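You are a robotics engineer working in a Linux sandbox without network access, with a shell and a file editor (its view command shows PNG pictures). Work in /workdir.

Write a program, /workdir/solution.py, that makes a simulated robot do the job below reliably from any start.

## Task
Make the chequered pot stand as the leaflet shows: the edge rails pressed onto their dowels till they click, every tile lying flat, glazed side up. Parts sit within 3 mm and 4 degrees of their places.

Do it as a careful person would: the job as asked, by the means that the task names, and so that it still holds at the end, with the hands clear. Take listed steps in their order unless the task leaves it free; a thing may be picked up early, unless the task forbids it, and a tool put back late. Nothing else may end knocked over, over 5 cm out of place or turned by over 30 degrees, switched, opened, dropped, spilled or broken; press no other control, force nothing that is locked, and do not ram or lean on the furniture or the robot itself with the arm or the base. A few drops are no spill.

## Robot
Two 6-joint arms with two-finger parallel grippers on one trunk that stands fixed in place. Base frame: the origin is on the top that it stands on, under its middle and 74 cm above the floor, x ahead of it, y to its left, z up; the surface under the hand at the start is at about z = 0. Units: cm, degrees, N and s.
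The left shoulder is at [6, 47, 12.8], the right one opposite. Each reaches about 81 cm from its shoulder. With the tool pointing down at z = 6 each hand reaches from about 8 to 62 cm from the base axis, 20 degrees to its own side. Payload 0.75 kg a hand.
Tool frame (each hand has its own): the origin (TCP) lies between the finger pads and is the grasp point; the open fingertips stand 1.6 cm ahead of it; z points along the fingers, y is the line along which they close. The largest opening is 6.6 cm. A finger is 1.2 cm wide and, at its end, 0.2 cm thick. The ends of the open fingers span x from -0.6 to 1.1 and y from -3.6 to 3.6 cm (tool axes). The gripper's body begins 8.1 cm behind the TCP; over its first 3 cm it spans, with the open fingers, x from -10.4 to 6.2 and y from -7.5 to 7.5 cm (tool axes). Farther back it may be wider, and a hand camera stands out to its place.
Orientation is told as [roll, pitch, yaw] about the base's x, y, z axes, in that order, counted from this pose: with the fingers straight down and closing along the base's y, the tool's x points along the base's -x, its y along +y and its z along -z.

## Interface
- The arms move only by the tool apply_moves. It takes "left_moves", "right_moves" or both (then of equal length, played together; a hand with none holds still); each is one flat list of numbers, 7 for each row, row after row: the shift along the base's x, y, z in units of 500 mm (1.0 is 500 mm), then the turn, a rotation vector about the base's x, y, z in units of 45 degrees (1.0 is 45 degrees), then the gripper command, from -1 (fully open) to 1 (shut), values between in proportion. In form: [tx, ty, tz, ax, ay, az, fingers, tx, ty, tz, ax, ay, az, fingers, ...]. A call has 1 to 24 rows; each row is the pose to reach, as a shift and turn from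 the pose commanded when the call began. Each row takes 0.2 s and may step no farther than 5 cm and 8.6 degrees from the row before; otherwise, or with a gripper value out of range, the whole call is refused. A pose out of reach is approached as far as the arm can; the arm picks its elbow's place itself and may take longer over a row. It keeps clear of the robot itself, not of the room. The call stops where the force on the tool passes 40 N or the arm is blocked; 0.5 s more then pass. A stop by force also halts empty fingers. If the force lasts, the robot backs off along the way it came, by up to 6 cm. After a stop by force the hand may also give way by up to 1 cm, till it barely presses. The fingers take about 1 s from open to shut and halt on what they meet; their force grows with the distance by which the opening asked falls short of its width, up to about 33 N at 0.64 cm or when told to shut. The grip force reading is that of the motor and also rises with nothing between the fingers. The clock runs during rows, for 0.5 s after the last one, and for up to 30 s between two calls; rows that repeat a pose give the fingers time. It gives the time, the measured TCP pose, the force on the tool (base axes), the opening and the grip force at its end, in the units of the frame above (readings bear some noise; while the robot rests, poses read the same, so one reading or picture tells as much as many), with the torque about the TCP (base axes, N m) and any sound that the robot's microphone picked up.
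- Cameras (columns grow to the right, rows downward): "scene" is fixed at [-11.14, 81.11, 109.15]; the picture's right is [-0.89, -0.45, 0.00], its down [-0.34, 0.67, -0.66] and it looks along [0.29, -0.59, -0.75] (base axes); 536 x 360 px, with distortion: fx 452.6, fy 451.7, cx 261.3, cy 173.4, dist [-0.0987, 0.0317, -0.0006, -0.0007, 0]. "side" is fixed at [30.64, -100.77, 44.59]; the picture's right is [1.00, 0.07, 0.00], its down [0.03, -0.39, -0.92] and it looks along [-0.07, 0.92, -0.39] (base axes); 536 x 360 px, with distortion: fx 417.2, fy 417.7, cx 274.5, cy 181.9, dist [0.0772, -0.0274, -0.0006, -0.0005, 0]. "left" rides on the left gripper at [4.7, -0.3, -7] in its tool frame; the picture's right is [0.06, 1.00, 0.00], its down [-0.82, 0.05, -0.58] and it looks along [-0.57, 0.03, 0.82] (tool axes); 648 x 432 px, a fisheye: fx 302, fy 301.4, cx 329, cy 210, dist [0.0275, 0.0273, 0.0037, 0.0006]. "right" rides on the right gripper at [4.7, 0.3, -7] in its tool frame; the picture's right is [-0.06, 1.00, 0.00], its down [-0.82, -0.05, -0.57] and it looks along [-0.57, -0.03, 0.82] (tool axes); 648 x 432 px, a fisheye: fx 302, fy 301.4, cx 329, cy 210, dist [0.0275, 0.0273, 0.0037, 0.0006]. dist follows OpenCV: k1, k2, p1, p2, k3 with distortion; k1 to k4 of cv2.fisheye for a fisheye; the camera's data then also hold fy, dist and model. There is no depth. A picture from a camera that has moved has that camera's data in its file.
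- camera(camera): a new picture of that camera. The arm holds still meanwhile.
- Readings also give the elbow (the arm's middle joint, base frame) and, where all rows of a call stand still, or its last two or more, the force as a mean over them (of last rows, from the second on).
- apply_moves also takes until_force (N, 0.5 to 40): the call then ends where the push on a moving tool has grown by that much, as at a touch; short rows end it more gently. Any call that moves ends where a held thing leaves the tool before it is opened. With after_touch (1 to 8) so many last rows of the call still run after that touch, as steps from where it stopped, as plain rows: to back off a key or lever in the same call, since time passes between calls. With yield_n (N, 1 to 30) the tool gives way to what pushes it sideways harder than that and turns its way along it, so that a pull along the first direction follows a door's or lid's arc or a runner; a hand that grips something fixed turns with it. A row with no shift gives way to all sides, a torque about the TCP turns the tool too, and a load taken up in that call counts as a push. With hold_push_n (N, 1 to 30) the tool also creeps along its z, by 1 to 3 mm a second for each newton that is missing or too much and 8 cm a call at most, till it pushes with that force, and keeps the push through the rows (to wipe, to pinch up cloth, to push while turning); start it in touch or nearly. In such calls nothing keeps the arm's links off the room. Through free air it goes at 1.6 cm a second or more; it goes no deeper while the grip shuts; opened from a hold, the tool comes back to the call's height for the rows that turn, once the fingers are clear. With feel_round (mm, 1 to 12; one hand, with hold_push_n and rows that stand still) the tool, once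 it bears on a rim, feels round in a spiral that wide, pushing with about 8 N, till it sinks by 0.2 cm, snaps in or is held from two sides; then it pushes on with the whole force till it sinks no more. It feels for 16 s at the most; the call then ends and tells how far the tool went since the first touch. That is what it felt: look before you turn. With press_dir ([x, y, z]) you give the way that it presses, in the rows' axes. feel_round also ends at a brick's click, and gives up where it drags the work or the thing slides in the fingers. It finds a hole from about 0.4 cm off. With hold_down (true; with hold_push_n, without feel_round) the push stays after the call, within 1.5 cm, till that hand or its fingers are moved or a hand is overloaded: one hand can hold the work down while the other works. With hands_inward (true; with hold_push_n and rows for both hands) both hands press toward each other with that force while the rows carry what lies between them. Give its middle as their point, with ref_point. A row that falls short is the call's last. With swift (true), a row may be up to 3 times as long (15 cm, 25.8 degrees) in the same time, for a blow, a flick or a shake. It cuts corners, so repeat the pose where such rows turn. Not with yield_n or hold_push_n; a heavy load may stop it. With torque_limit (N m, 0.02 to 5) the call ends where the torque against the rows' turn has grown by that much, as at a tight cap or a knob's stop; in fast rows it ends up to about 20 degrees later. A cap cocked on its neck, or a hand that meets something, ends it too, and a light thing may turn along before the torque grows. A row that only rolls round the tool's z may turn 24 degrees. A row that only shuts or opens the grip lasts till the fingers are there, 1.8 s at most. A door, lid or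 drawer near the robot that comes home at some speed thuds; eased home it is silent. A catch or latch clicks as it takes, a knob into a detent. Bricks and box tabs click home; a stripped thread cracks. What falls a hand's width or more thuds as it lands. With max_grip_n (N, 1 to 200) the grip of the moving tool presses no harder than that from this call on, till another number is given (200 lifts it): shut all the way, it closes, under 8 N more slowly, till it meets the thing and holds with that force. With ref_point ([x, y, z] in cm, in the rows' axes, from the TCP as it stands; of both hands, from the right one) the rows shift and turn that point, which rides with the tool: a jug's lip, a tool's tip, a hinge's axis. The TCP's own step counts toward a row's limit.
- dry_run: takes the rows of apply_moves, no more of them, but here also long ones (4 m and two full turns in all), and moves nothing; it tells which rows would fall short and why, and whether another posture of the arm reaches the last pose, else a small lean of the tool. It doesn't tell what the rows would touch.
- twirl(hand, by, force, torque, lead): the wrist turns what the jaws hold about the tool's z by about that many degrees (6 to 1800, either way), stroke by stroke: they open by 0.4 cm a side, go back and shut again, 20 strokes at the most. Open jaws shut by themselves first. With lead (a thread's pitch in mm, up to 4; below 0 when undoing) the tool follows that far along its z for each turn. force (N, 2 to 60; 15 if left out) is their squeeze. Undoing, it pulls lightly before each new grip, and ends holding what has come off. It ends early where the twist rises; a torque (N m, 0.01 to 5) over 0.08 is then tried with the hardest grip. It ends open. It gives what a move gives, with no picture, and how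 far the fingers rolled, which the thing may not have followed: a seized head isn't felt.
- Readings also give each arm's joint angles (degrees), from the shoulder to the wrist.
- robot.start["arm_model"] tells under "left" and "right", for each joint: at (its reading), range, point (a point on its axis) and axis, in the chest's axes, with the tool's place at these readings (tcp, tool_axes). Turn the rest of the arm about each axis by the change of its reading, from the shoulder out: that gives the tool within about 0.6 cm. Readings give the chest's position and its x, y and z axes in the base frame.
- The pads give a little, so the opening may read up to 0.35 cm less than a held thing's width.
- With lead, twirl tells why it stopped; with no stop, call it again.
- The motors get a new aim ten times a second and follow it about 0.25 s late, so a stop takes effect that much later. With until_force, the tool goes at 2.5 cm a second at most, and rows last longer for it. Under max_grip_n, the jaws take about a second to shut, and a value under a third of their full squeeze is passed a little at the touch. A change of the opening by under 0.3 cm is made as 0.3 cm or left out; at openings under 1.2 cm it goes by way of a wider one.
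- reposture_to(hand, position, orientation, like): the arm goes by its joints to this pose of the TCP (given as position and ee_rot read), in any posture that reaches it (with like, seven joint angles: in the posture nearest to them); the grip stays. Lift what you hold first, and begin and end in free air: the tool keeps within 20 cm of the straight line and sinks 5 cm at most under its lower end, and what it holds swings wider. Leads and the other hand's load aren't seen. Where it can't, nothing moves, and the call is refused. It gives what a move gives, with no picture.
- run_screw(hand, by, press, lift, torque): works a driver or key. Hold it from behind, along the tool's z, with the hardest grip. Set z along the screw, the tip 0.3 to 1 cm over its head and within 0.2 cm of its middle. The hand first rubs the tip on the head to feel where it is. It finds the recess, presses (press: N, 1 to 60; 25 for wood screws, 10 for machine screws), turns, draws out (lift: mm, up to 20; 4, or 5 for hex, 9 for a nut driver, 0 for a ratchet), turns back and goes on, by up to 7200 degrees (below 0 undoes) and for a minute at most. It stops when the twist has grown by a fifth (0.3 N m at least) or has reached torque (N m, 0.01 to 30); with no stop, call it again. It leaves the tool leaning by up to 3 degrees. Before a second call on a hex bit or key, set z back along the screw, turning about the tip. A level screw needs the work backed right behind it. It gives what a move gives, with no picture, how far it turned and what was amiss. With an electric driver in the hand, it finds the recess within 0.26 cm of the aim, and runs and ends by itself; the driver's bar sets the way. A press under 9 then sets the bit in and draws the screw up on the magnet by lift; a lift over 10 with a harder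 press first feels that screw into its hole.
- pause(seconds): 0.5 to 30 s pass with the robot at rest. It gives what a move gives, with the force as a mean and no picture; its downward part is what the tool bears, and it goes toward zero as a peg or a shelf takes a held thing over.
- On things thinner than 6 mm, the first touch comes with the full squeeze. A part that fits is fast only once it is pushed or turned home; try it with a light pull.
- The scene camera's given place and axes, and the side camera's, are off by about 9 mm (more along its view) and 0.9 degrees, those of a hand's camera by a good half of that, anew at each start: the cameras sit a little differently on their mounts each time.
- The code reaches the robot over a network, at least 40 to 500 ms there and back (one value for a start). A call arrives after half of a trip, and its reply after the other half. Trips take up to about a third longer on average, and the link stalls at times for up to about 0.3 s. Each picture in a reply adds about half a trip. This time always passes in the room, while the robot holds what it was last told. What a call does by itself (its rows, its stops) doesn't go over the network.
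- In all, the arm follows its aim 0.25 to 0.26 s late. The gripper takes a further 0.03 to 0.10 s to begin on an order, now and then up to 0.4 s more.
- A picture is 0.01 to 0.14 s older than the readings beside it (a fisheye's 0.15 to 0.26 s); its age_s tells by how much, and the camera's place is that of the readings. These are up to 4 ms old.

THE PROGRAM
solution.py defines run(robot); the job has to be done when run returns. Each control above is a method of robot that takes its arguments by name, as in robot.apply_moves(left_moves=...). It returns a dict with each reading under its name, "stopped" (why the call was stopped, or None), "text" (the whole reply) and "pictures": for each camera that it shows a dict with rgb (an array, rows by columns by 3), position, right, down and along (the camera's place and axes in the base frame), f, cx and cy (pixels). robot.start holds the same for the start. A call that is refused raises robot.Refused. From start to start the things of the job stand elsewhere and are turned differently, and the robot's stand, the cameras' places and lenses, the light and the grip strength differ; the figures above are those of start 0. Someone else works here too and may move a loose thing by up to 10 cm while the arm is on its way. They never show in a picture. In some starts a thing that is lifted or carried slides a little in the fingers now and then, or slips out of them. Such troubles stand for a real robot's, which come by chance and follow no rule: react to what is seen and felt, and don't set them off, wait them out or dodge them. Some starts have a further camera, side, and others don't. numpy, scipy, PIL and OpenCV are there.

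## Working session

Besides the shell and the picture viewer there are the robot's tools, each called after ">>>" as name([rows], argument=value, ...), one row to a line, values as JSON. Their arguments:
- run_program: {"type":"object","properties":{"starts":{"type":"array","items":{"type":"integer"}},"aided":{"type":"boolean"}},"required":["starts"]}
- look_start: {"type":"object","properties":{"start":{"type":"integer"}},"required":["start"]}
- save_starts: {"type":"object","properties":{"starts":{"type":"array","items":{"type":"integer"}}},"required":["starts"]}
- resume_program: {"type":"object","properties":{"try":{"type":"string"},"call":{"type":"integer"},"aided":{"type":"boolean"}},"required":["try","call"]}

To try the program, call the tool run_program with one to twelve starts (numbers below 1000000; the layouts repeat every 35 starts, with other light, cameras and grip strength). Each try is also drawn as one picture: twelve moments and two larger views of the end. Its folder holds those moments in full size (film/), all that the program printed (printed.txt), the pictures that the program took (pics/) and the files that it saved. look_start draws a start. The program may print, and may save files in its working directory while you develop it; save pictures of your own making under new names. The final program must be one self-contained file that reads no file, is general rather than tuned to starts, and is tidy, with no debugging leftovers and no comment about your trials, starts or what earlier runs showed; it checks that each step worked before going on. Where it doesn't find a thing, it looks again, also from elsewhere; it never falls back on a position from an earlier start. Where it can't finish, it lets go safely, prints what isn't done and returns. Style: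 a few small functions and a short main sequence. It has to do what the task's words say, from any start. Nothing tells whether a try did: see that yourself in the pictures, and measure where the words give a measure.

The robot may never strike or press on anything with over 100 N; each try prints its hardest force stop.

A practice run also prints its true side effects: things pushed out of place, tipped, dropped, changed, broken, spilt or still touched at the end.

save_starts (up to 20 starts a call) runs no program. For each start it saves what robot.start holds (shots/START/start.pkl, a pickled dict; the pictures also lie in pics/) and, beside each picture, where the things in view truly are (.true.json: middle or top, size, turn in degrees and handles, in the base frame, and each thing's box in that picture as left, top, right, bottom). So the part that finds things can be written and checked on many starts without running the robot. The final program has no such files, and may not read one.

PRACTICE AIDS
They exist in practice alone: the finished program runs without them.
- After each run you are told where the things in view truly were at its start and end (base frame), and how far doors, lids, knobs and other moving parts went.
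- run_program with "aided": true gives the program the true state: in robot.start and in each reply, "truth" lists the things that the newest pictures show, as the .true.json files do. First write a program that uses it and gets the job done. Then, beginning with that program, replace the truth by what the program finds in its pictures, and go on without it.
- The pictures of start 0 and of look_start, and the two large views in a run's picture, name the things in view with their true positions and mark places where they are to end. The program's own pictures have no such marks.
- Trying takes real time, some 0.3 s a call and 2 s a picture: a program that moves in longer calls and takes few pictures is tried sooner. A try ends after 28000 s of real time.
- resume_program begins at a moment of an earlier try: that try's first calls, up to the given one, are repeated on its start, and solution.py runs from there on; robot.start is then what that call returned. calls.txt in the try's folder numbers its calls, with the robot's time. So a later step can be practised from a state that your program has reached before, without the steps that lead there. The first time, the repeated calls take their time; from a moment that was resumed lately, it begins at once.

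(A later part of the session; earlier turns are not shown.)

```bash
cd /workdir; cat src/a_geometry.py src/b_vision.py
```

```text
import itertools

import cv2
import numpy as np
from scipy.optimize import least_squares, linear_sum_assignment
from scipy.spatial.transform import Rotation


def cost_of(option):
    return option[0]


# ---------------------------------------------------------------- poses (4 x 4, cm)


def pose(position=(0, 0, 0), rotation=np.eye(3)):
    T = np.eye(4)
    T[:3, :3], T[:3, 3] = rotation, position
    return T


def shift(x=0.0, y=0.0, z=0.0):
    return pose((x, y, z))


def turn(axis, degrees):
    c, s = np.cos(np.radians(degrees)), np.sin(np.radians(degrees))
    i, j = {"x": (1, 2), "y": (2, 0), "z": (0, 1)}[axis]
    T = np.eye(4)
    T[i, i], T[i, j], T[j, i], T[j, j] = c, -s, s, c
    return T


def inv(T):
    return pose(-T[:3, :3].T @ T[:3, 3], T[:3, :3].T)


def apply(T, points):
    return np.asarray(points) @ T[:3, :3].T + T[:3, 3]


def from_vector(x):
    """Pose from a shift (cm) and a rotation vector (degrees)."""
    return pose(x[:3], Rotation.from_rotvec(x[3:], degrees=True).as_matrix())


def to_vector(T):
    return np.r_[T[:3, 3], Rotation.from_matrix(T[:3, :3]).as_rotvec(degrees=True)]


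def difference(A, B):
    """Shift and turn from B to A, in the base's axes."""
    return to_vector(pose(A[:3, 3] - B[:3, 3], A[:3, :3] @ B[:3, :3].T))


def distance(A, B):
    """How far two poses are apart as seen from above."""
    return np.linalg.norm(A[:2, 3] - B[:2, 3])


def angle(A, B):
    return np.linalg.norm(difference(A, B)[3:])


def heading(T):
    return np.degrees(np.arctan2(T[1, 0], T[0, 0]))


def tilt(T):
    return np.degrees(np.arccos(np.clip(T[2, 2], -1, 1)))


def level(x, y, z, yaw=0.0):
    return shift(x, y, z) @ turn("z", yaw)


def corners(size, centre=(0, 0, 0)):
    signs = [(x, y, z) for x in (-.5, .5) for y in (-.5, .5) for z in (-.5, .5)]
    return np.array(signs) * size + centre


# ---------------------------------------------------------------- arm kinematics

DOWN = turn("y", 180)
SHOULDER = np.array([6, 47, 12.8])
ELBOW_OFFSET, LINK, HAND = 6.0, 30.0, 20.0
JOINT_RANGE = np.array([(-175, 175), (-104, 70), (24, 178), (-175, 175), (14, 126), (-175, 175)])   # as it is used


def forward(side, q):
    """Tool pose for six joint angles; side is 1 for the left arm and -1 for the right."""
    return (pose(SHOULDER * (1, side, 1)) @ turn("z", -side * q[0]) @ turn("y", q[1])
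            @ shift(ELBOW_OFFSET, 0, LINK) @ turn("y", q[2]) @ shift(z=LINK)
            @ turn("z", -side * q[3]) @ turn("y", q[4]) @ turn("z", -side * q[5]) @ shift(z=HAND))


def joints(side, T):
    """Joint angles, elbow up, for a tool pose; the arm is straight if that is out of reach."""
    wrist = T[:3, 3] - HAND * T[:3, 2] - SHOULDER * (1, side, 1)
    upper, kink = np.hypot(ELBOW_OFFSET, LINK), np.arctan2(ELBOW_OFFSET, LINK)
    bend = np.arccos(np.clip((wrist @ wrist - upper**2 - LINK**2) / (2 * upper * LINK), -1, 1))
    slope = np.arctan2(np.hypot(*wrist[:2]), wrist[2])
    slope -= np.arctan2(LINK * np.sin(bend), upper + LINK * np.cos(bend))
    waist, shoulder, elbow = np.degrees([np.arctan2(wrist[1], wrist[0]), slope - kink, bend + kink])
    M = (turn("z", waist) @ turn("y", shoulder + elbow)).T @ T
    roll, pitch, spin = np.degrees([np.arctan2(M[1, 2], M[0, 2]), np.arccos(np.clip(M[2, 2], -1, 1)),
                                    np.arctan2(M[2, 1], -M[2, 0])])
    return np.array([-side * waist, shoulder, elbow, -side * roll, pitch, -side * spin])


# ---------------------------------------------------------------- the kit (cm, each part about its middle)

TILE = (4.8, 4.8, 1.2)
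SIZE = {"blue": TILE, "green": TILE, "clay": TILE, "long": (24.8, 1.8, 1.1), "short": (15.9, 1.8, 1.1),
        "upturned long": (24.8, 1.8, 1.1), "upturned short": (15.9, 1.8, 1.1),
        "edgewise long": (24.8, 1.1, 1.8), "edgewise short": (15.9, 1.1, 1.8)}
FALLEN = {"blue": ["clay"], "green": ["clay"], "long": ["upturned long", "edgewise long"],
          "short": ["upturned short", "edgewise short"]}        # how a part may lie with another face up
NAME = {kind: kind + (" tile" if size == TILE else " rail") for kind, size in SIZE.items()}
HOLE = {"long": 9.05, "short": 5.55}        # from a rail's middle to its holes
BOARD = (19.6, 24.8, 1.6)                   # its frame lies on its top, the handle towards -y
PITCH, RIB = 5.2, ((-.14, 0), (.14, 0), (-.14, .39), (.14, .39), (0, .5))
DOWEL, RIDGE = 1.05, .5                     # heights over the board that a rail and a tile have to pass
MAT = 1.2


def is_tile(kind):
    return SIZE[kind] == TILE


def is_fallen_rail(kind):
    return not is_tile(kind) and kind not in HOLE


class Part:
    def __init__(self, kind, place):
        self.kind, self.pose, self.size = kind, place, np.array(SIZE[kind])


def leaflet_places():
    """Where each part belongs on the board, in the leaflet's order."""
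    places = [Part("long", level(x, 0, .55, 90)) for x in (8.9, -8.9)]
    places += [Part("short", level(0, y, .55)) for y in (11.5, -11.5)]
    for kind, parity in (("blue", 1), ("green", 0)):
        places += [Part(kind, level((i - 1) * PITCH, (j - 1.5) * PITCH, .6))
                   for i in range(3) for j in range(4) if (i + j) % 2 == parity]
    return places


# ---------------------------------------------------------------- edges that a camera should see

TINTS = {"wood": (1, 0, -1, 0), "rib": (-2.2, 2.3, -.1, 0), "blue": (-.25, -.75, 1, 0), "green": (-.75, 1, -.25, 0),
         "clay": (1.5, -2.25, .75, 0), "dark": (0, 0, 0, -.25), "rail": (2, -2, 0, -.08), "brass": (0, 1, -1, .08)}
FACE = {"blue": .1, "green": .05, "clay": .135}     # the least tint of a tile's upper face


def tint(rgb, name):
    """A number that is greater on the named material than round it: a weighted sum of hue and brightness."""
    total = rgb.sum(-1) + 30
    hue = rgb @ np.float32(TINTS[name][:3])
    if name == "rail":      # redder than both the yellowish board and a blue tile
        hue -= 1.4 * abs(rgb[..., 1] - rgb[..., 2])
    return hue / total + TINTS[name][3] * np.log(total)


class Edges:
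    """Points on edges, with the edges' directions and the tint on their inner side."""

    def __init__(self, points=np.zeros((0, 3)), ways=np.zeros((0, 3)), names=()):
        self.points, self.ways = points, ways
        self.names = np.broadcast_to(np.array(names, "U5"), len(points))

    def __len__(self):
        return len(self.points)

    def __getitem__(self, keep):
        return Edges(self.points[keep], self.ways[keep], self.names[keep])

    def __add__(self, other):
        return Edges(np.vstack([self.points, other.points]), np.vstack([self.ways, other.ways]),
                     np.r_[self.names, other.names])

    def moved(self, T):
        return Edges(apply(T, self.points), self.ways @ T[:3, :3].T, self.names)


def line(a, b, step, name, margin=.2):
    length = np.linalg.norm(b - a)
    count = max(int((length - 2 * margin) / step + .5), 0)
    t = margin + (np.arange(count) + .5) * (length - 2 * margin) / max(count, 1)
    return Edges(a + np.outer(t, b - a) / length, np.tile((b - a) / length, (count, 1)), name)


def circle(centre, radius, count, name):
    a = np.arange(count) * 2 * np.pi / count
    return Edges(centre + radius * np.c_[np.cos(a), np.sin(a), 0 * a], np.c_[-np.sin(a), np.cos(a), 0 * a], name)


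def outline(vertices, eye, step, name, shortest=1.5):
    """The long edges in the silhouette of a convex solid that is seen from above."""
    flat = (vertices[:, :2] - eye[:2]) / np.maximum(eye[2] - vertices[:, 2:], .1)
    hull = vertices[cv2.convexHull(flat.astype(np.float32), returnPoints=False)[:, 0]]
    return sum((line(a, b, step, name) for a, b in zip(hull, np.roll(hull, -1, 0))
                if np.linalg.norm(b - a) > shortest), Edges())


def part_edges(kind, eye, step=.3):
    if is_tile(kind):
        low, high = (.45, .6) if kind == "clay" else (-.25, .52)    # how far its colour covers the sides
        return outline(corners(TILE[:2] + (high - low,), (0, 0, (high + low) / 2)), eye, step, kind)
    if is_fallen_rail(kind):
        return outline(corners(SIZE[kind]), eye, step, "rail", 1)
    edges = outline(corners(SIZE[kind]), eye, step, "rail")
    for x in (-HOLE[kind], HOLE[kind]):
        edges += circle((x, 0, .55), .65, 20, "brass") + circle((x, 0, .55), .31, 8, "dark")
    return edges


def board_edges(fitted, eye):
    """Ribs and outline of the board, and the outlines of the parts that are fitted on it."""
    ribs = Edges()
    for x in (np.arange(4) - 1.5) * PITCH:
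        ribs += outline(np.array([(x + a, y, z) for y in (-10.4, 10.4) for a, z in RIB]), eye, .6, "rib")
    for y in (np.arange(5) - 2) * PITCH:
        ribs += outline(np.array([(x, y + a, z) for x in (-7.8, 7.8) for a, z in RIB]), eye, .6, "rib")
    sight = eye - ribs.points
    slant = abs(np.cross(sight, ribs.ways)[:, 2]) / sight[:, 2]
    rim = outline(corners(BOARD, (0, 0, -BOARD[2] / 2)), eye, .6, "wood")
    x, y, z = rim.points.T
    edges = ribs[(slant < .1) | ((slant < 1.6) & (ribs.points[:, 2] > .1))]
    edges += rim[(z > -.1) & ((abs(x) > 3.5) | (y > 0))]
    for part in fitted:
        own = part_edges(part.kind, apply(inv(part.pose), eye), .6)
        edges += own[own.points[:, 2] > .3].moved(part.pose)
    return edges


def behind(points, eye, parts):
    """Which points the parts hide from the eye."""
    hidden = np.zeros(len(points), bool)
    for part in parts:
        start, end = apply(inv(part.pose), eye), apply(inv(part.pose), points)
        span = np.where(abs(end - start) < 1e-9, 1e-9, end - start)
        half = part.size / 2 + (.08, .08, -.02)
        a, b = (-half - start) / span, (half - start) / span
        near, far = np.minimum(a, b).max(1), np.maximum(a, b).min(1)
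        own = (abs(end) < part.size / 2 + .01).all(1) & (end[:, 2] > .3)
        hidden |= (near < far) & (near < 1) & (far > 0) & ~own
    return hidden


# ---------------------------------------------------------------- pictures of the hand cameras

GAMMA = 1.6
FINGER = np.array([(1.735, 2.175, -3), (.83, .176, 1.55), (.83, -.012, 1.533), (-.133, -.019, 1.531),
                   (-1.953, .491, -3.4), (-2.7, .7, -5.4), (-3, .7, -7.5), (0, 9, -7.5), (2.9, 9, -3.8),
                   (2.6, .7, -3.9)])       # one finger's contour as the camera sees it, in the tool's frame


def finger(side, gap):
    return FINGER * (1, side, 1) + (0, side * gap / 2, 0)


def sample(image, pixels):
    flat = np.float32(pixels).reshape(len(pixels), -1, 2)
    values = cv2.remap(image, flat[..., 0], flat[..., 1], cv2.INTER_LINEAR, borderMode=cv2.BORDER_REPLICATE)
    return values.reshape(pixels.shape[:-1] + image.shape[2:])


class View:
    """A fisheye picture. Its pose is the one given with it until the arm corrects that."""

    def __init__(self, picture):
        self.image = np.float32(picture["rgb"])
        self.light = self.image**GAMMA
        u, _, v = np.linalg.svd(np.array([picture["right"], picture["down"], picture["along"]]).T)
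        self.pose = pose(picture["position"], u @ v)
        self.focal = np.array([picture["f"], picture["fy"]])
        self.centre = np.array([picture["cx"], picture["cy"]])
        self.lens = np.r_[np.array(picture["dist"])[::-1], 1]
        height, width = self.image.shape[:2]
        self.clear = np.zeros((height, width), np.uint8)
        cv2.circle(self.clear, (int(picture["cx"]), int(picture["cy"])), int(1.14 * picture["f"]), 1, -1)
        cv2.rectangle(self.clear, (0, 0), (width - 1, height - 1), 0, 9)

    def project(self, T, points):
        """Pixels of points that are given in the frame T."""
        p = apply(inv(self.pose) @ T, points)
        radius = np.hypot(p[..., 0], p[..., 1]) + 1e-9
        angle = np.arctan2(radius, p[..., 2])
        return p[..., :2] * (angle * np.polyval(self.lens, angle**2) / radius)[..., None] * self.focal + self.centre

    def mask_fingers(self, tool, gap):
        mask = np.zeros_like(self.clear)
        for side in (1, -1):
            contour = finger(side, gap)
            pixels = np.int32(self.project(tool, np.vstack(np.linspace(contour, np.roll(contour, -1, 0), 8, axis=1))))
            for piece in (pixels, pixels[:64], pixels[56:]):
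                cv2.fillPoly(mask, [piece], 1)
        self.clear[cv2.dilate(mask, np.ones((9, 9))) > 0] = 0

    def shows(self, T, points):
        pixels = np.clip(self.project(T, points), 0, np.array(self.clear.shape[::-1]) - 1).astype(int)
        return self.clear[pixels[..., 1], pixels[..., 0]] > 0

    def tint_at(self, T, points, name):
        return np.median(tint(sample(self.image, self.project(T, points)[None]), name))

    def normals(self, T, edges):
        pixels = self.project(T, edges.points)
        along = self.project(T, edges.points + .02 * edges.ways) - pixels
        along /= np.linalg.norm(along, axis=1, keepdims=True) + 1e-12
        return pixels, along, np.c_[-along[:, 1], along[:, 0]]

    def find_edges(self, T, edges, reach):
        """For each edge point the likeliest edge in the picture within reach, and how sure that is."""
        pixels, along, out = self.normals(T, edges)
        steps = np.arange(-reach - 4, reach + 4.1, .5)
        grid = (pixels[:, None, None] + steps[:, None, None] * out[:, None, None]
                + np.arange(-3, 4, 1.5)[:, None] * along[:, None, None])
        light = cv2.GaussianBlur(sample(self.light, grid).mean(2), (5, 1), 1.2)
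        slope, steps = np.linalg.norm(light[:, 10:-6] - light[:, 6:-10], axis=2), steps[8:-8]
        colour = np.zeros(light.shape[:2], np.float32)
        for name in set(edges.names):
            colour[edges.names == name] = tint(light[edges.names == name]**(1 / GAMMA), name)
        drop = colour[:, 3:-13] - colour[:, 13:-3]
        shade = np.log(light**(1 / GAMMA) + 10)     # beside a rail there may be shadow, so any change counts
        change = .13 * np.linalg.norm(shade[:, 3:-13] - shade[:, 13:-3], axis=2)
        drop = np.maximum(drop, change * (edges.names == "rail")[:, None])
        peak = np.zeros_like(slope, bool)
        peak[:, 1:-1] = (slope[:, 1:-1] >= slope[:, :-2]) & (slope[:, 1:-1] > slope[:, 2:])
        sure = peak * np.clip((drop - .02) / .06, 0, 1)
        score = peak * np.clip(drop, 0, .25) * np.sqrt(slope) * (1 - .5 * (steps / reach)**2)
        rows, best = np.arange(len(edges)), np.clip(score.argmax(1), 1, len(steps) - 2)
        a, b, c = (slope[rows, best + k] for k in (-1, 0, 1))
        offset = steps[best] + .25 * np.clip((a - c) / np.minimum(a - 2 * b + c, -1e-6), -1, 1)
        return pixels + offset[:, None] * out, out, sure[rows, best]

    def share(self, T, edges):
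        """The share of these edges that the picture shows where they should be."""
        if len(edges) < 3:
            return 0.0
        found, _, sure = self.find_edges(T, edges, 3)
        return float(np.mean(np.minimum(2 * sure, 1) * (np.linalg.norm(found - self.project(T, edges.points), axis=1) < 1.4)))

    def in_sight(self, edges_from, others=()):
        """A model for fit_edges: edges_from(eye) without what the fingers or other parts hide."""
        def model(T):
            eye = self.pose[:3, 3]
            edges = edges_from(apply(inv(T), eye))
            return edges[self.shows(T, edges.points) & ~behind(apply(T, edges.points), eye, others)]
        return model

    def plan_view(self, middle, half, z, cell=.2):
        """The picture laid on a level square; also which cells it shows, and their places."""
        steps = np.arange(-half, half, cell)
        grid = np.stack(np.broadcast_arrays(middle[0] + steps[:, None], middle[1] + steps, z), -1)
        seen = self.shows(np.eye(4), grid) & (np.linalg.norm(grid - self.pose[:3, 3], axis=2) < 2.4 * (self.pose[2, 3] - z))
        return sample(cv2.GaussianBlur(self.image, (0, 0), .8), self.project(np.eye(4), grid)), seen, grid


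def fit_edges(sights, start, spread, reaches=(12, 7, 4, 3), expected=None):
    """Move a model from start onto its edges in pictures, within a spread (cm, degrees) of the expected pose.
    A sight is a view and a function that gives the edges it shows at a pose. Returns the pose and the share found."""
    T, expected = start, start if expected is None else expected
    stiffness = 1 / np.array(spread, float)**2
    for reach in reaches:
        shown = [(view, model(T)) for view, model in sights]
        if min(len(edges) for _, edges in shown) < 10:
            return start, 0.0
        found, out, sure = map(np.concatenate, zip(*(view.find_edges(T, edges, reach) for view, edges in shown)))
        scale = max(.7, (reach - 1.5) / 2.2)

        def misfit(T):
            return ((np.vstack([view.project(T, edges.points) for view, edges in shown]) - found) * out).sum(1)

        for _ in range(4):
            r = misfit(T)
            J = np.stack([(misfit(T @ from_vector(e * 1e-3)) - r) * 1e3 for e in np.eye(6)], 1)
            w = sure / (1 + (r / scale)**2)**2 / (2 * scale)**2
            pull = J.T @ (w * r) + stiffness * to_vector(inv(expected) @ T)
            T = T @ from_vector(-np.linalg.solve(J.T @ (J * w[:, None]) + np.diag(stiffness), pull))
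    return T, np.mean([view.share(T, edges) for view, edges in shown])


def camera_mount(view, tool, gap):
    """The camera's true place on the gripper, from where it sees the fingers."""
    edges = Edges()
    for side in (1, -1):
        F = finger(side, gap)
        for a, b, step in ((0, 1, .28), (2, 3, .1), (3, 4, .3)):
            edges += line(*F[[a, b][::side]], step, "dark", .25)
    out = view.normals(tool, edges)[2][::2]
    dark = np.clip(tint(cv2.GaussianBlur(view.image, (0, 0), 2), "dark"), -1.5, -1.3)
    steps = np.arange(-1.54, 1.55, .14)
    shifts = np.stack(np.meshgrid(steps, steps, steps), -1).reshape(-1, 1, 3)
    pixels = view.project(tool, edges.points[::2] + shifts)
    best = shifts[(sample(dark, pixels - 4 * out) - sample(dark, pixels + 4 * out)).mean(1).argmax(), 0]
    seen, share = fit_edges([(view, lambda T: edges)], tool @ pose(best), (.5, .5, .5, .35, .35, .35), (8, 4, 3), tool)
    return inv(seen) @ view.pose, share
```

```bash
cd /workdir; cat src/b2_find.py src/c_arm.py
```

```text
# ---------------------------------------------------------------- finding things anywhere in a picture

TABLE = ((-4, 60), (-62, 62))       # the part of the top that the arms can work on
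SURE = .6                           # share of its edges that a thing has to show


def on_table(points):
    (x0, x1), (y0, y1) = TABLE
    return (points[..., 0] > x0) & (points[..., 0] < x1) & (points[..., 1] > y0) & (points[..., 1] < y1)


def peaks(score, grid, least, apart, most):
    """Cells with the highest scores, no two of them close together."""
    score = np.where(on_table(grid), score, -np.inf)
    for _ in range(most):
        cell = np.unravel_index(score.argmax(), score.shape)
        if score[cell] < least:
            return
        yield cell
        score[np.linalg.norm(grid[..., :2] - grid[cell][:2], axis=2) < apart] = -np.inf


def slopes(image, seen, name, blur):
    """Which way a tint grows in a plan view, as vectors that are nearly of unit length at an edge."""
    values = cv2.GaussianBlur(tint(image, name), (0, 0), blur)
    slope = np.stack(np.gradient(values), -1) * cv2.erode(np.uint8(seen), np.ones((5, 5)))[..., None]
    return slope / (np.linalg.norm(slope, axis=2, keepdims=True) + .012 / blur)


def tile_guesses(view, kind, middle, half, z):
    image, seen, grid = view.plan_view(middle, half, z, .25)
    values = tint(image, kind)
    coloured = np.float32(seen & (values > FACE[kind]))
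    strength = cv2.GaussianBlur(coloured * values, (0, 0), 5) * (cv2.GaussianBlur(coloured, (0, 0), 5) > .6)
    slope = slopes(image, seen, kind, 1.2) @ (1, 1j)
    for cell in peaks(strength, grid, .01, 4.2, 12):
        near = np.linalg.norm(grid - grid[cell], axis=2) < 3.8
        yield level(*grid[cell], np.degrees(np.angle((slope[near]**4).sum())) / 4)


def outline_guesses(view, edges, z, middle, half, yaws, most, cell=.3):
    """Level poses at which a flat pattern of edges matches the picture best."""
    rim = int(np.linalg.norm(edges.points[:, :2], axis=1).max() / cell) + 2
    image, seen, grid = view.plan_view(middle, half + rim * cell, z, cell)
    slope = {name: np.moveaxis(slopes(image, seen, name, 1.1), 2, 0).copy() for name in set(edges.names)}
    size, scores = len(grid) - 2 * rim, []
    for yaw in yaws:
        turned, score = edges.moved(turn("z", yaw)), np.zeros((size, size), np.float32)
        for (i, j), way, name in zip(np.round(turned.points[:, :2] / cell).astype(int) + rim,
                                     np.float32(turned.ways), turned.names):
            across, along = slope[name][:, i:i + size, j:j + size]
            score += way[0] * along - way[1] * across
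        scores.append(score / len(edges))
    scores, grid = np.array(scores), grid[rim:-rim, rim:-rim]
    return [level(*grid[c], yaws[scores[(slice(None),) + c].argmax()]) for c in peaks(scores.max(0), grid, .25, 2.5, most)]


def rail_guesses(view, kind, middle, half, z):
    edges = part_edges(kind, np.array([0, 0, 1e3]), .3)
    sides = (edges.names == "rail") & (abs(edges.ways[:, 0]) > .9)
    pattern = edges[sides][::4] + edges[~sides & (edges.names == "rail")]
    return [T @ shift(z=-.25) for T in outline_guesses(view, pattern + edges[edges.names == "brass"][::3],
                                                       z + .3, middle, half, np.arange(0, 180, 3), 8)]


def rings(view, kind, T):
    """For each of a rail's holes that is in sight, whether there is brass round it."""
    found = []
    for x in (-HOLE[kind], HOLE[kind]):
        ring = circle((x, 0, .55), .48, 10, "brass").points
        beside = np.array([(x + dx, y, .55) for dx in (-1.5, -1.1, 1.1, 1.5) for y in (-.3, .3)])
        ring, beside = ring[view.shows(T, ring)], beside[view.shows(T, beside)]
        if len(ring) > 5 and len(beside) > 1:
            found.append(view.tint_at(T, ring, "brass") - view.tint_at(T, beside, "brass") > .035)
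    return found


def shows_face(view, kind, T):
    """Whether a tile's outline is filled with its colour."""
    face = np.array(list(itertools.product((-1.7, -.6, .6, 1.7), (-1.7, -.6, .6, 1.7), (.6,))))
    coloured = tint(sample(view.image, view.project(T, face)), kind) > FACE[kind]
    return (coloured & view.shows(T, face)).sum() > .3 * view.shows(T, face).sum()


def whole_bar(view, kind, T):
    """Whether a bar of a rail's colour fills the rail's outline, and ends with it."""
    half = SIZE[kind][0] / 2
    x = np.arange(-half - 2.5, half + 2.6, .5)
    across = np.stack(np.broadcast_arrays(x[:, None], np.array([0, -1.9, 1.9, -2.8, 2.8]), 0), -1)
    tints = tint(sample(cv2.GaussianBlur(view.image, (0, 0), 1.5), view.project(T, across)), "rail")
    seen = view.shows(T, across)
    bar, shown = tints[:, 0] - np.where(seen, tints, -9)[:, 1:].max(1) > .025, seen[:, 0] & seen[:, 1:3].any(1)
    inside = bar[shown & (abs(x) < half - .4)]
    beyond = [bar[shown & (x * end > half + .7)] for end in (1, -1)]
    return (len(inside) > 2.6 * half and inside.mean() > .77 and sum(map(len, beyond)) > 1
            and all(end.sum() <= len(end) / 2 for end in beyond))


def measure(view, part, spread, others=(), start=None):
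    """The part's pose by its edges near where it is thought to be, and how well they bear that out."""
    model = view.in_sight(lambda eye: part_edges(part.kind, eye), others)
    T, share = fit_edges([(view, model)], part.pose if start is None else start, spread, (14, 9, 6, 4, 3), part.pose)
    if is_tile(part.kind):
        return T, share * min(1, len(model(T)) / 40) * shows_face(view, part.kind, T)
    return T, share * (part.kind not in HOLE or any(rings(view, part.kind, T)))


def measure_loose(view, part, others=()):
    """Like measure, for a part that may lie anyhow: a tile's outline leaves its slant in some doubt."""
    if not is_tile(part.kind):
        return measure(view, part, (2, 2, .8, 2, 4, 5), others)
    spread = (2, 2, 1, 15, 15, 20)
    best = measure(view, part, spread, others)
    if .4 < best[1] < .93:
        flat = Part(part.kind, level(*best[0][:3, 3], heading(best[0])))
        slants = [turn(axis, angle) for axis in "xy" for angle in (-20, 20)]
        best = max([best] + [measure(view, flat, spread, others, flat.pose @ S) for S in slants], key=lambda fit: fit[1])
    return best


def find_parts(view, kind, middle, half, z=MAT + .5):
    guesses = (tile_guesses if is_tile(kind) else rail_guesses)(view, kind, middle, half, z)
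    found = [measure_loose(view, Part(kind, guess)) for guess in guesses]
    least = .8 if kind == "clay" else SURE      # the wood comes close to its colour
    return [Part(kind, T) for T, share in found if share > least and -1.5 < T[2, 3] < 7 and tilt(T) < 45
            and (not is_fallen_rail(kind) or whole_bar(view, kind, T))]


def measure_board(view, start, fitted, spread, others=(), reaches=(12, 7, 4, 3)):
    def model(T):
        placed = [Part(part.kind, T @ part.pose) for part in fitted]
        return view.in_sight(lambda eye: board_edges(fitted, eye), placed + list(others))(T)
    T, share = fit_edges([(view, model)], start, spread, reaches)
    return T, share * min(1, len(model(T)) / 50)


def find_board(view, middle, half, fitted=(), others=(), yaws=np.arange(0, 180, 3)):
    """The board's pose, up to a half turn, and how well the picture bears it out."""
    rim = outline(corners(BOARD, (0, 0, -BOARD[2] / 2)), np.array([0, 0, 1e3]), 1.5, "wood")
    best = None, 0.0
    for guess in (guess for z in (0, -1.2, 1.2)
                  for guess in outline_guesses(view, rim, MAT + BOARD[2] + z, middle, half, yaws, 2)):
        eye = apply(inv(guess), view.pose[:3, 3])
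        away = -.7 * eye[:2] / eye[2]
        for dx, dy in ((0, 0), (1, 1), (1, 0), (0, 1), (-1, -1)):
            start = guess @ shift(*(away * (dx, dy)))
            best = max(best, measure_board(view, start, fitted, (2, 2, 1.5, 4, 4, 4), others, (16, 12, 7, 4, 3)),
                       key=lambda result: result[1])
            if best[1] > .7:
                return best
    return best


# ---------------------------------------------------------------- an arm with its camera

OPEN = 6.6
LIFT = np.arange(6) == 1                            # the shoulder, which is far softer than the other joints
SHOULDER_PLAY = 2.2                                 # degrees of its command that friction swallows at a reversal
BIAS_RANGE = ((-2, -1.5, -5, -5, -6, -5), (2, 2.6, 5, 5, 4, 5))     # degrees; beyond that something is in the way
RUN_UP = np.array([.5, 2.8, 1.2, 1, -1.5, -1])      # degrees, more than each joint's dead band


class Trouble(Exception):
    """A step didn't work."""


class Arm:
    def __init__(self, robot, name):
        self.robot, self.name, self.side = robot, name, 1 if name == "left" else -1
        self.reply = robot.start
        self.aim = self.read()          # the pose last commanded
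        self.bias = 1.0 * LIFT          # command less reading, for each joint
        self.error = np.zeros(9)        # true less read: six joint angles and a shift
        self.gap = OPEN                 # the opening last commanded
        self.held = None                # the part in the fingers, in the tool's frame
        self.origin = None              # where that part was taken
        self.shunned = []               # poses at which it has been stopped or has missed a part
        self.clicks = 0                 # snaps heard, less the pops of rails coming off
        view = View(robot.start["pictures"][name])
        self.given_mount = inv(self.aim) @ view.pose
        self.mount, self.mount_share = camera_mount(view, self.aim, self.opening())

    def value(self, key):
        return np.array(self.reply[f"{self.name}_{key}"], float)

    def opening(self):
        return float(self.value("opening"))

    def read(self):
        rotation = Rotation.from_euler("xyz", self.value("ee_rot"), degrees=True).as_matrix()
        return pose(self.value("position"), rotation) @ DOWN

    def correct(self, read, error=None):
        error = self.error if error is None else error
        return pose(error[6:]) @ forward(self.side, joints(self.side, read) + error[:6])

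    def tool(self):
        return self.correct(self.read())

    def joints_for(self, tool):
        return joints(self.side, pose(-self.error[6:]) @ tool) - self.error[:6]

    def call(self, control, **arguments):
        try:
            reply = control(**arguments)
        except self.robot.Refused as refusal:
            raise Trouble(refusal)
        heard = str(reply.get("heard"))
        self.clicks += heard.count("snap") - heard.count("pop")
        return reply

    def look(self):
        view = View(self.call(self.robot.camera, camera=self.name)["pictures"][self.name])
        view.read = view.pose @ inv(self.given_mount)
        view.tool = self.correct(view.read)
        view.pose = view.tool @ self.mount
        view.mask_fingers(view.tool, self.opening() + (.1 if self.held else 0))
        return view

    def move(self, aim, control, **arguments):
        self.reply, self.aim = self.call(control, **arguments), aim
        halt = self.reply["stopped"] or next((key for key in self.reply if "out of reach" in key), None)
        if halt:
            self.aim = self.read()
            self.shunned.append(self.tool())
            raise Trouble(halt)

    def play(self, poses):
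        """Command the poses one after another."""
        fingers = 1 - 2 * self.gap / OPEN
        for first in range(0, len(poses), 24):
            chunk = poses[first:first + 24]
            rows = [np.r_[difference(T, self.aim) / (50, 50, 50, 45, 45, 45), fingers] for T in chunk]
            self.move(chunk[-1], self.robot.apply_moves, **{self.name + "_moves": np.ravel(rows).tolist()})

    def unbend(self, tool):
        """Go to a pose by the joints, which also brings back an elbow that is stretched past straight."""
        orientation = Rotation.from_matrix((tool @ DOWN)[:3, :3]).as_euler("xyz", degrees=True)
        self.move(tool, self.robot.reposture_to, hand=self.name, position=tool[:3, 3].tolist(),
                  orientation=orientation.tolist(), like=np.insert(joints(self.side, tool), 2, 0).tolist())

    def angles(self):
        return joints(self.side, self.read())

    def drive(self, *stages, speed=1.5):
        """Command one set of joint angles after another, at so many cm a row."""
        q, poses = joints(self.side, self.aim), []
        for goal in stages:
            step = difference(forward(self.side, goal), forward(self.side, q))
            rows = int(max(np.linalg.norm(step[:3]) / speed, np.linalg.norm(step[3:]) / 7.5, abs(goal - q).max() / 7.5)) + 1
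            poses += [forward(self.side, between) for between in np.linspace(q, goal, rows + 1)[1:]]
            q = goal
        self.play(poses)

    def travel(self, *tools, speed=3.5):
        """Go through these poses, to within a centimetre or two."""
        stages = [self.joints_for(tool) + self.bias * ~LIFT for tool in tools]
        self.drive(*stages, stages[-1], speed=speed)
        miss = self.joints_for(tools[-1]) - self.angles()
        if abs(miss).max() > 12:
            raise Trouble(f"the {self.name} arm didn't get where it was sent")
        self.bias = np.clip(self.bias + .8 * miss * ~LIFT, *BIAS_RANGE)

    def glide(self, tool, gain=.6):
        """Come down on a pose nearby, always in the same way so that friction repeats. Learns from the miss."""
        goal = self.joints_for(tool)
        stages = [goal + self.bias - RUN_UP * left for left in (1, 1, .7, .4, .2, .07, 0, 0)]
        if self.tool()[2, 3] < tool[2, 3] + .7:
            stages[:0] = [joints(self.side, self.aim) - LIFT * RUN_UP] * 2
        self.drive(stages[0], *stages)
        self.bias = np.clip(self.bias + gain * (goal - self.angles()), *BIAS_RANGE)
        return difference(tool, self.tool())

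    def settle(self, tool, tolerance, tries=5):
        """Glide until the tool is that near to its goal."""
        for _ in range(tries):
            miss = self.glide(tool)
            if np.hypot(*miss[:2]) < tolerance and abs(miss[2]) < 1.5 * tolerance and abs(miss[3:]).max() < 7 * tolerance:
                return True
        return False

    def lever(self, tool):
        """How far the tool sinks for each degree of the shoulder."""
        return np.radians(np.hypot(*(tool[:2, 3] - SHOULDER[:2] * (1, self.side))))

    def raised(self, tool, height):
        """The pose from which the shoulder alone lowers the tool to this one."""
        return self.correct(forward(self.side, self.joints_for(tool) - LIFT * height / self.lever(tool)))

    def push(self, tool, wind=0.0):
        """Command a pose without a run-up; wind is by how many degrees more the shoulder is to bear down."""
        q = self.joints_for(tool) + self.bias + LIFT * wind
        self.drive(q, q, speed=1)

    def rise(self, height):
        """Lift by the shoulder alone, which hardly sways the tool."""
        q, lever = joints(self.side, self.aim), self.lever(self.tool())
        goal = self.angles()[1] - height / lever
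        q[1] = goal + self.bias[1] - SHOULDER_PLAY
        for _ in range(3):
            self.drive(q, q, speed=2)
            short = self.angles()[1] - goal
            if height < 0 or short * lever < height / 3:
                return
            q[1] -= short

    def fingers(self, gap):
        self.gap = gap
        self.play([self.aim])
        return self.opening()
```

```bash
cd /workdir; cat src/d_scene.py
```

```text
# ---------------------------------------------------------------- what is known of the table

BODY = np.vstack([corners((16.6, y, 3), (-2.1, 0, -9.6)) for y in (15, 5)])                 # in the tool's frame
JAWS = np.vstack([corners((2, 7.8, 0), (0, 0, 1.6)), corners((4, 11.6, 0), (0, 0, -2))])    # when they are open
PLINTH = (9.8, 6.1)                                     # radius and height of an arm's base
CARRY = 10.0                                            # height at which the tool crosses the table
SURVEY = ((14, 4, 0), (26, 16, 90), (30, 28, 90), (42, 24, 90), (46, 16, 90))       # x, y and yaw of views
SEARCH = ((38, 2, 90), (38, 20, 45), (42, 36, 45), (26, 42, 0), (18, 26, 45), (16, 10, 45))
ERROR_SPREAD = (1.2, .5, .5, 3, 1.3, 2.5, .6, .6, .6)   # how far readings err: six joints and a shift


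def same(part, other, eye, loose):
    """Whether a part that is seen from eye is one that is known, perhaps at another height."""
    if is_tile(other.kind) != is_tile(part.kind):
        return False
    if is_fallen_rail(part.kind):
        sights = apply(part.pose, np.outer(np.linspace(-.4, .4, 5), part.size * (1, 0, 0))) - eye
        points = apply(inv(other.pose), eye + sights * (other.pose[2, 3] - eye[2]) / sights[:, 2:])
        return (abs(points[:, :2]) < (other.size[0] / 2 + 2, 1.6)).all(1).mean() > .5
    sight = part.pose[:3, 3] - eye
    aside = np.linalg.norm(np.cross(other.pose[:3, 3] - eye, sight)) / np.linalg.norm(sight)
    near = distance(part.pose, other.pose) < 2.6
    return near and loose or other.kind == part.kind and aside < (1.5 if is_tile(part.kind) else 2.2)


class Scene:
    def __init__(self, robot):
        self.arms = [Arm(robot, "right"), Arm(robot, "left")]
        self.active = None      # the arm that isn't parked
        self.begun = False      # whether any part has been taken yet
        self.board = None
        self.leaflet = None     # frame at the foot of the leaflet, which leans back behind the board
        self.loose = []         # parts that lie about
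        self.fitted = []        # parts in their places, in the board's frame
        self.unchecked = []     # tiles among them that are to be looked at once more
        self.mistaken = []      # what has been taken for a fallen rail and isn't one

    def open_places(self):
        return [place for place in leaflet_places()
                if all(distance(part.pose, place.pose) > 2 for part in self.fitted)]

    def rails(self):
        return [part for part in self.fitted if not is_tile(part.kind)]

    def clicks(self):
        return sum(arm.clicks for arm in self.arms)

    def others(self, part=None):
        fitted = [Part(other.kind, self.board @ other.pose) for other in self.fitted if other is not part]
        return fitted + [other for other in self.loose if other is not part]

    def on_board(self, part):
        return (abs(apply(inv(self.board), part.pose[:3, 3])[:2]) < np.array(BOARD[:2]) / 2 + 1).all()

    def leaflet_room(self, points):
        if self.leaflet is None:
            return np.inf
        x, y, z = apply(inv(self.leaflet), points).T
        return np.maximum(.57 * z - x, abs(y) - 23).min()

    def note(self, part, eye):
        """Enter a part that was seen from eye, unless it is known already or only printed on the leaflet."""
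        known, room = self.others(), self.leaflet_room(part.pose[None, :3, 3]) - 1
        if is_fallen_rail(part.kind):       # the board's bare margins and the leaflet's foot look like rails
            known += self.mistaken + [Part(place.kind, self.board @ place.pose) for place in leaflet_places()]
            room = self.leaflet_room(part.pose[None, :3, 3] * (1, 1, 0)) - 2.5
        if room > 0 and not any(same(part, other, eye, other in self.loose) for other in known):
            self.loose.append(part)

    def lying(self, *kinds):
        return [part for part in self.loose if part.kind in kinds]

    def lacks(self, kind):
        return len(self.lying(kind)) < sum(place.kind == kind for place in self.open_places())


def margins(scene, arm, tool):
    """For a tool pose: the joint angles, how near they come to their ends, and the room round gripper and load."""
    q = arm.joints_for(tool)
    body, jaws = apply(tool, BODY), apply(tool, JAWS)
    points = np.vstack([body, apply(tool @ arm.held.pose, corners(arm.held.size))]) if arm.held else body
    x, y, z = np.vstack([points, jaws]).T
    out = np.hypot(x - SHOULDER[0], abs(y) - SHOULDER[1])
    plinth = np.linalg.norm(np.maximum(np.c_[out, z] - PLINTH, 0), axis=1) - 1.5
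    mast = np.hypot(x - 1.2 + .36 * z, y) - 5
    room = min(body[:, 2].min() - 3, scene.leaflet_room(points), plinth.min(), out.min() - 5, mast.min())
    return q, np.minimum(q - JOINT_RANGE[:, 0], JOINT_RANGE[:, 1] - q).min(), room


def strain(scene, arm, tool, spin=0.0):
    """How awkward a tool pose is for the arm, whose last joint should be near spin; infinite if it can't be had."""
    q, margin, room = margins(scene, arm, tool)
    if margin < 6 or room < -.5:
        return np.inf
    excess = np.array([(60 - q[2]) / 12, (abs(q[3]) - 20) / 25, (45 - q[4]) / 12, (22 - margin) / 10, 3 - room])
    shunned = sum(np.linalg.norm((tool - T)[:3, 3]) < 5 and angle(tool, T) < 7 for T in arm.shunned)
    return float((np.maximum(excess, 0)**2).sum()) + ((q[5] - spin) / 150)**2 + 8 * shunned + 30 * (room < .5)


def sweep(arm, start, end, speed, bow, early):
    """Tool poses from start to end on a line that is bowed towards the arm's easiest spot.
    The tool turns about the vertical the way that the wrist allows, early or late."""
    step = arm.joints_for(end) - arm.joints_for(start)
    yaw = heading(end @ turn("z", 90)) - heading(start @ turn("z", 90))
    yaw += 360 * round((arm.side * (step[5] - step[0]) - yaw) / 360)
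    tip = difference(turn("z", -yaw) @ end, start)[3:]
    t = np.linspace(0, 1, 41)
    inward = np.r_[(28, 22 * arm.side) - (start + end)[:2, 3] / 2, 0]
    line = start[:3, 3] + np.outer(t, (end - start)[:3, 3]) + np.outer(bow * np.sin(np.pi * t), inward)
    turned = t + early * t * (1 - t)
    rows = np.maximum(np.linalg.norm(np.diff(line, axis=0), axis=1) / speed / .9,
                      np.diff(turned) * (abs(yaw) + np.linalg.norm(tip)) / 6.5)
    rows = np.r_[0, np.cumsum(rows + 1e-9)]
    marks = np.linspace(0, rows[-1], int(rows[-1]) + 2)
    marks = np.r_[marks[1] / 3, marks[1:-1], rows[-1] - marks[1] / 3, rows[-1]]
    return [pose(p, (turn("z", a * yaw) @ from_vector(np.r_[0, 0, 0, a * tip]) @ start)[:3, :3])
            for *p, a in zip(*(np.interp(marks, rows, values) for values in (*line.T, turned)))]


def route(scene, arm, start, end, speed):
    """The straightest sweep that keeps the arm within its range and clear of things."""
    best, most = None, -np.inf
    for bow in (0, .3, .6, 1):
        for early in (0, -.9, .9):
            tools = sweep(arm, start, end, speed, bow, early)
            spare = [min(margin / 3 - 1.5, room - 1.5) for _, margin, room in (margins(scene, arm, T) for T in tools)]
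            if min(spare) >= min(spare[0], spare[-1], .5) - .5:
                return tools
            if min(spare) > most:
                best, most = tools, min(spare)
    return best


def go(scene, arm, tool, speed=3.5):
    """Travel to a tool pose above everything on the table, with the other arm out of the way."""
    if scene.active not in (None, arm):
        park(scene, scene.active)
    scene.active = arm
    here, stops = arm.tool(), []
    if distance(tool, here) > 1.5 or angle(tool, here) > 12:
        start, end = (shift(z=max(CARRY - T[2, 3], 0)) @ T for T in (here, tool))
        stops = [start] + route(scene, arm, start, end, speed)
    arm.travel(*stops, tool, speed=speed)


def park(scene, arm):
    scene.active, rest = None, shift(27, 42 * arm.side, 22) @ DOWN
    if arm.value("joint angles")[3] < 20 and arm.tool()[2, 3] > 15:
        arm.unbend(rest)
    go(scene, arm, rest)
    scene.active = None


def view_from(scene, arm, x, y, yaw, height=20, lean=15):
    """A picture from above a point, or from as near to it as the arm comes with ease."""
    arm.gap = arm.gap if arm.held else OPEN
    for back in np.arange(0, 1, .05):
        spot = (1 - back) * np.array([x, y]) + back * np.array([25, 25 * arm.side])
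        tool = level(*spot, height, yaw * arm.side) @ DOWN @ turn("y", lean)
        if strain(scene, arm, tool) < 4:
            go(scene, arm, tool)
            return arm.look()
    raise Trouble(f"the {arm.name} arm can't look there")


# ---------------------------------------------------------------- the board and the arms' errors

def handle_side(view, board):
    """The board's pose, turned so that its handle lies towards -y; None if the picture leaves that open."""
    handle = np.array([(x, -y, -.4) for x in (-1.3, 1.3) for y in (13.3, 14, 14.7)])
    woods = []
    for T in (board, board @ turn("z", 180)):
        seen = handle[view.shows(T, handle)]
        beside = np.vstack([handle + (4, 0, 0), handle - (4, 0, 0)])
        beside = beside[view.shows(T, beside)]
        if len(seen) < 3 or len(beside) < 3:
            woods.append(0.0)
        else:
            woods.append(view.tint_at(T, seen, "wood") - view.tint_at(T, beside, "wood"))
    return (board if woods[0] > woods[1] else board @ turn("z", 180)) if max(woods) > .04 else None


def in_fingers(arm, view):
    return [Part(arm.held.kind, view.tool @ arm.held.pose)] if arm.held else []


def keep_board(scene, seen):
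    scene.board = level(*seen[:2, 3], MAT + BOARD[2], heading(seen))
    return seen


def locate_board(scene, arm):
    """Look for the board from one place after another."""
    near = [] if scene.board is None else [scene.board[:2, 3]]
    for x, y in near + [(36, 0), (36, -12), (36, 12), (26, 0), (36, -24), (36, 24)]:
        view = view_from(scene, arm, x, y, 90, 20, 20)
        yaws = np.arange(0, 180, 3) if scene.board is None else heading(scene.board) + np.arange(-60, 61, 3)
        board, share = find_board(view, (x, y), 25, scene.fitted, in_fingers(arm, view), yaws)
        if share > SURE and scene.board is None:
            board = handle_side(view, board)
        if share > SURE and board is not None:
            return keep_board(scene, board)
    raise Trouble("the board isn't to be seen")


def see_board(scene, arm, view, hiding=()):
    """The board's pose as this picture shows it near where it was; None if it doesn't."""
    hiding = in_fingers(arm, view) + scene.loose + list(hiding)
    seen, share = measure_board(view, scene.board, scene.fitted, (1, 1, .3, .8, .8, 2), hiding)
    if share < .7:
        starts = [scene.board @ shift(x, y) for x in (-.6, 0, .6) for y in (-.6, 0, .6) if x or y]
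        fits = [measure_board(view, start, scene.fitted, (1, 1, .3, .8, .8, 2), hiding) for start in starts]
        seen, share = max([(seen, share)] + fits, key=lambda fit: fit[1])
    return keep_board(scene, seen) if share > .55 else None


def fit_errors(scene, sights):
    """Fit the errors of both arms' readings, and the board's place, to sights of the board.
    A sight is (arm, tool pose as read, board in the tool's frame). Returns the misfit."""
    def errors(x):
        return dict(zip(scene.arms, x[3:].reshape(2, 9)))

    def misfit(x):
        board, error = level(x[0], x[1], MAT + BOARD[2], x[2]), errors(x)
        tools = [arm.correct(read, error[arm]) for arm, read, _ in sights]
        seen = [difference(tool @ sight[2], board) / np.repeat((.07, .25), 3) for tool, sight in zip(tools, sights)]
        strayed = [(tool - sight[1])[:3, 3] / .8 for tool, sight in zip(tools, sights)]
        return np.r_[np.ravel(seen), np.ravel(strayed), x[3:] / np.tile(ERROR_SPREAD, 2)]

    fit = least_squares(misfit, np.r_[scene.board[:2, 3], heading(scene.board), np.zeros(18)], loss="soft_l1")
    scene.board = level(*fit.x[:2], MAT + BOARD[2], fit.x[2])
    for arm, error in errors(fit.x).items():
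        arm.error = error
    return np.sqrt(np.mean(fit.fun[:6 * len(sights)]**2))


def calibrate(scene):
    """Let both arms look at the board from several sides until their views agree."""
    for arm in scene.arms:
        park(scene, arm)
    for _ in range(3):
        locate_board(scene, scene.arms[0])
        sights = []
        for arm in scene.arms:
            for dx, dy, height, yaw, lean in ((0, 5, 18, 90, 20), (1, 4, 10, 90, 22), (-3, 5, 12, 45, 15), (-5, 6, 13, 0, 10)):
                x, y = scene.board[:2, 3]
                view = view_from(scene, arm, x + dx, y + dy * arm.side, yaw, height, lean)
                seen, share = find_board(view, (x, y), 5, yaws=heading(scene.board) + np.arange(-12, 13, 3))
                if share > .7:
                    sights.append((arm, view.read, inv(view.tool) @ seen))
                    misfit = fit_errors(scene, sights)
        if all(sum(sight[0] is arm for sight in sights) >= 3 for arm in scene.arms) and misfit < 2:
            scene.leaflet = shift(*scene.board[:2, 3] + (15.2, -2))
            return
    raise Trouble("the hand cameras' views of the board don't agree")


# ---------------------------------------------------------------- the loose parts

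def look_round(scene, arm, spots):
    """Enter the loose parts that are seen from above these spots (x, y, yaw), upright and near ones first."""
    kinds = {place.kind for place in scene.open_places()}
    kinds |= {fallen for kind in kinds for fallen in FALLEN[kind] if scene.begun and scene.lacks(kind)}
    sightings = []
    for spot in spots:
        view = view_from(scene, arm, *spot)
        for kind in sorted(kinds):
            parts = find_parts(view, kind, view.pose[:2, 3], 32)
            if is_fallen_rail(kind):
                parts += find_parts(view, kind, view.pose[:2, 3], 32, MAT + 2.5)
            elif scene.begun:
                parts += find_parts(view, kind, scene.board[:2, 3], 13, scene.board[2, 3] + 1.3)
            sightings += [((kind not in FALLEN, np.linalg.norm((part.pose - view.pose)[:3, 3])), part, view.pose[:3, 3])
                          for part in parts if kind not in HOLE or sum(rings(view, kind, part.pose)) == 2]
    for _, part, eye in sorted(sightings, key=cost_of):
        scene.note(part, eye)


def survey(scene):
    for arm in scene.arms[::-1]:
        look_round(scene, arm, [(x, y * arm.side, yaw) for x, y, yaw in SURVEY])


def search(scene, kind):
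    """Look from one place after another until a loose part of the kind is known."""
    for spots in (SEARCH, SURVEY):
        for arm in sorted(scene.arms, key=lambda arm: arm is not scene.active):
            for x, y, yaw in spots:
                if scene.lying(kind, *FALLEN[kind]):
                    return
                look_round(scene, arm, [(x, y * arm.side, yaw)])
    scene.mistaken.clear()
```

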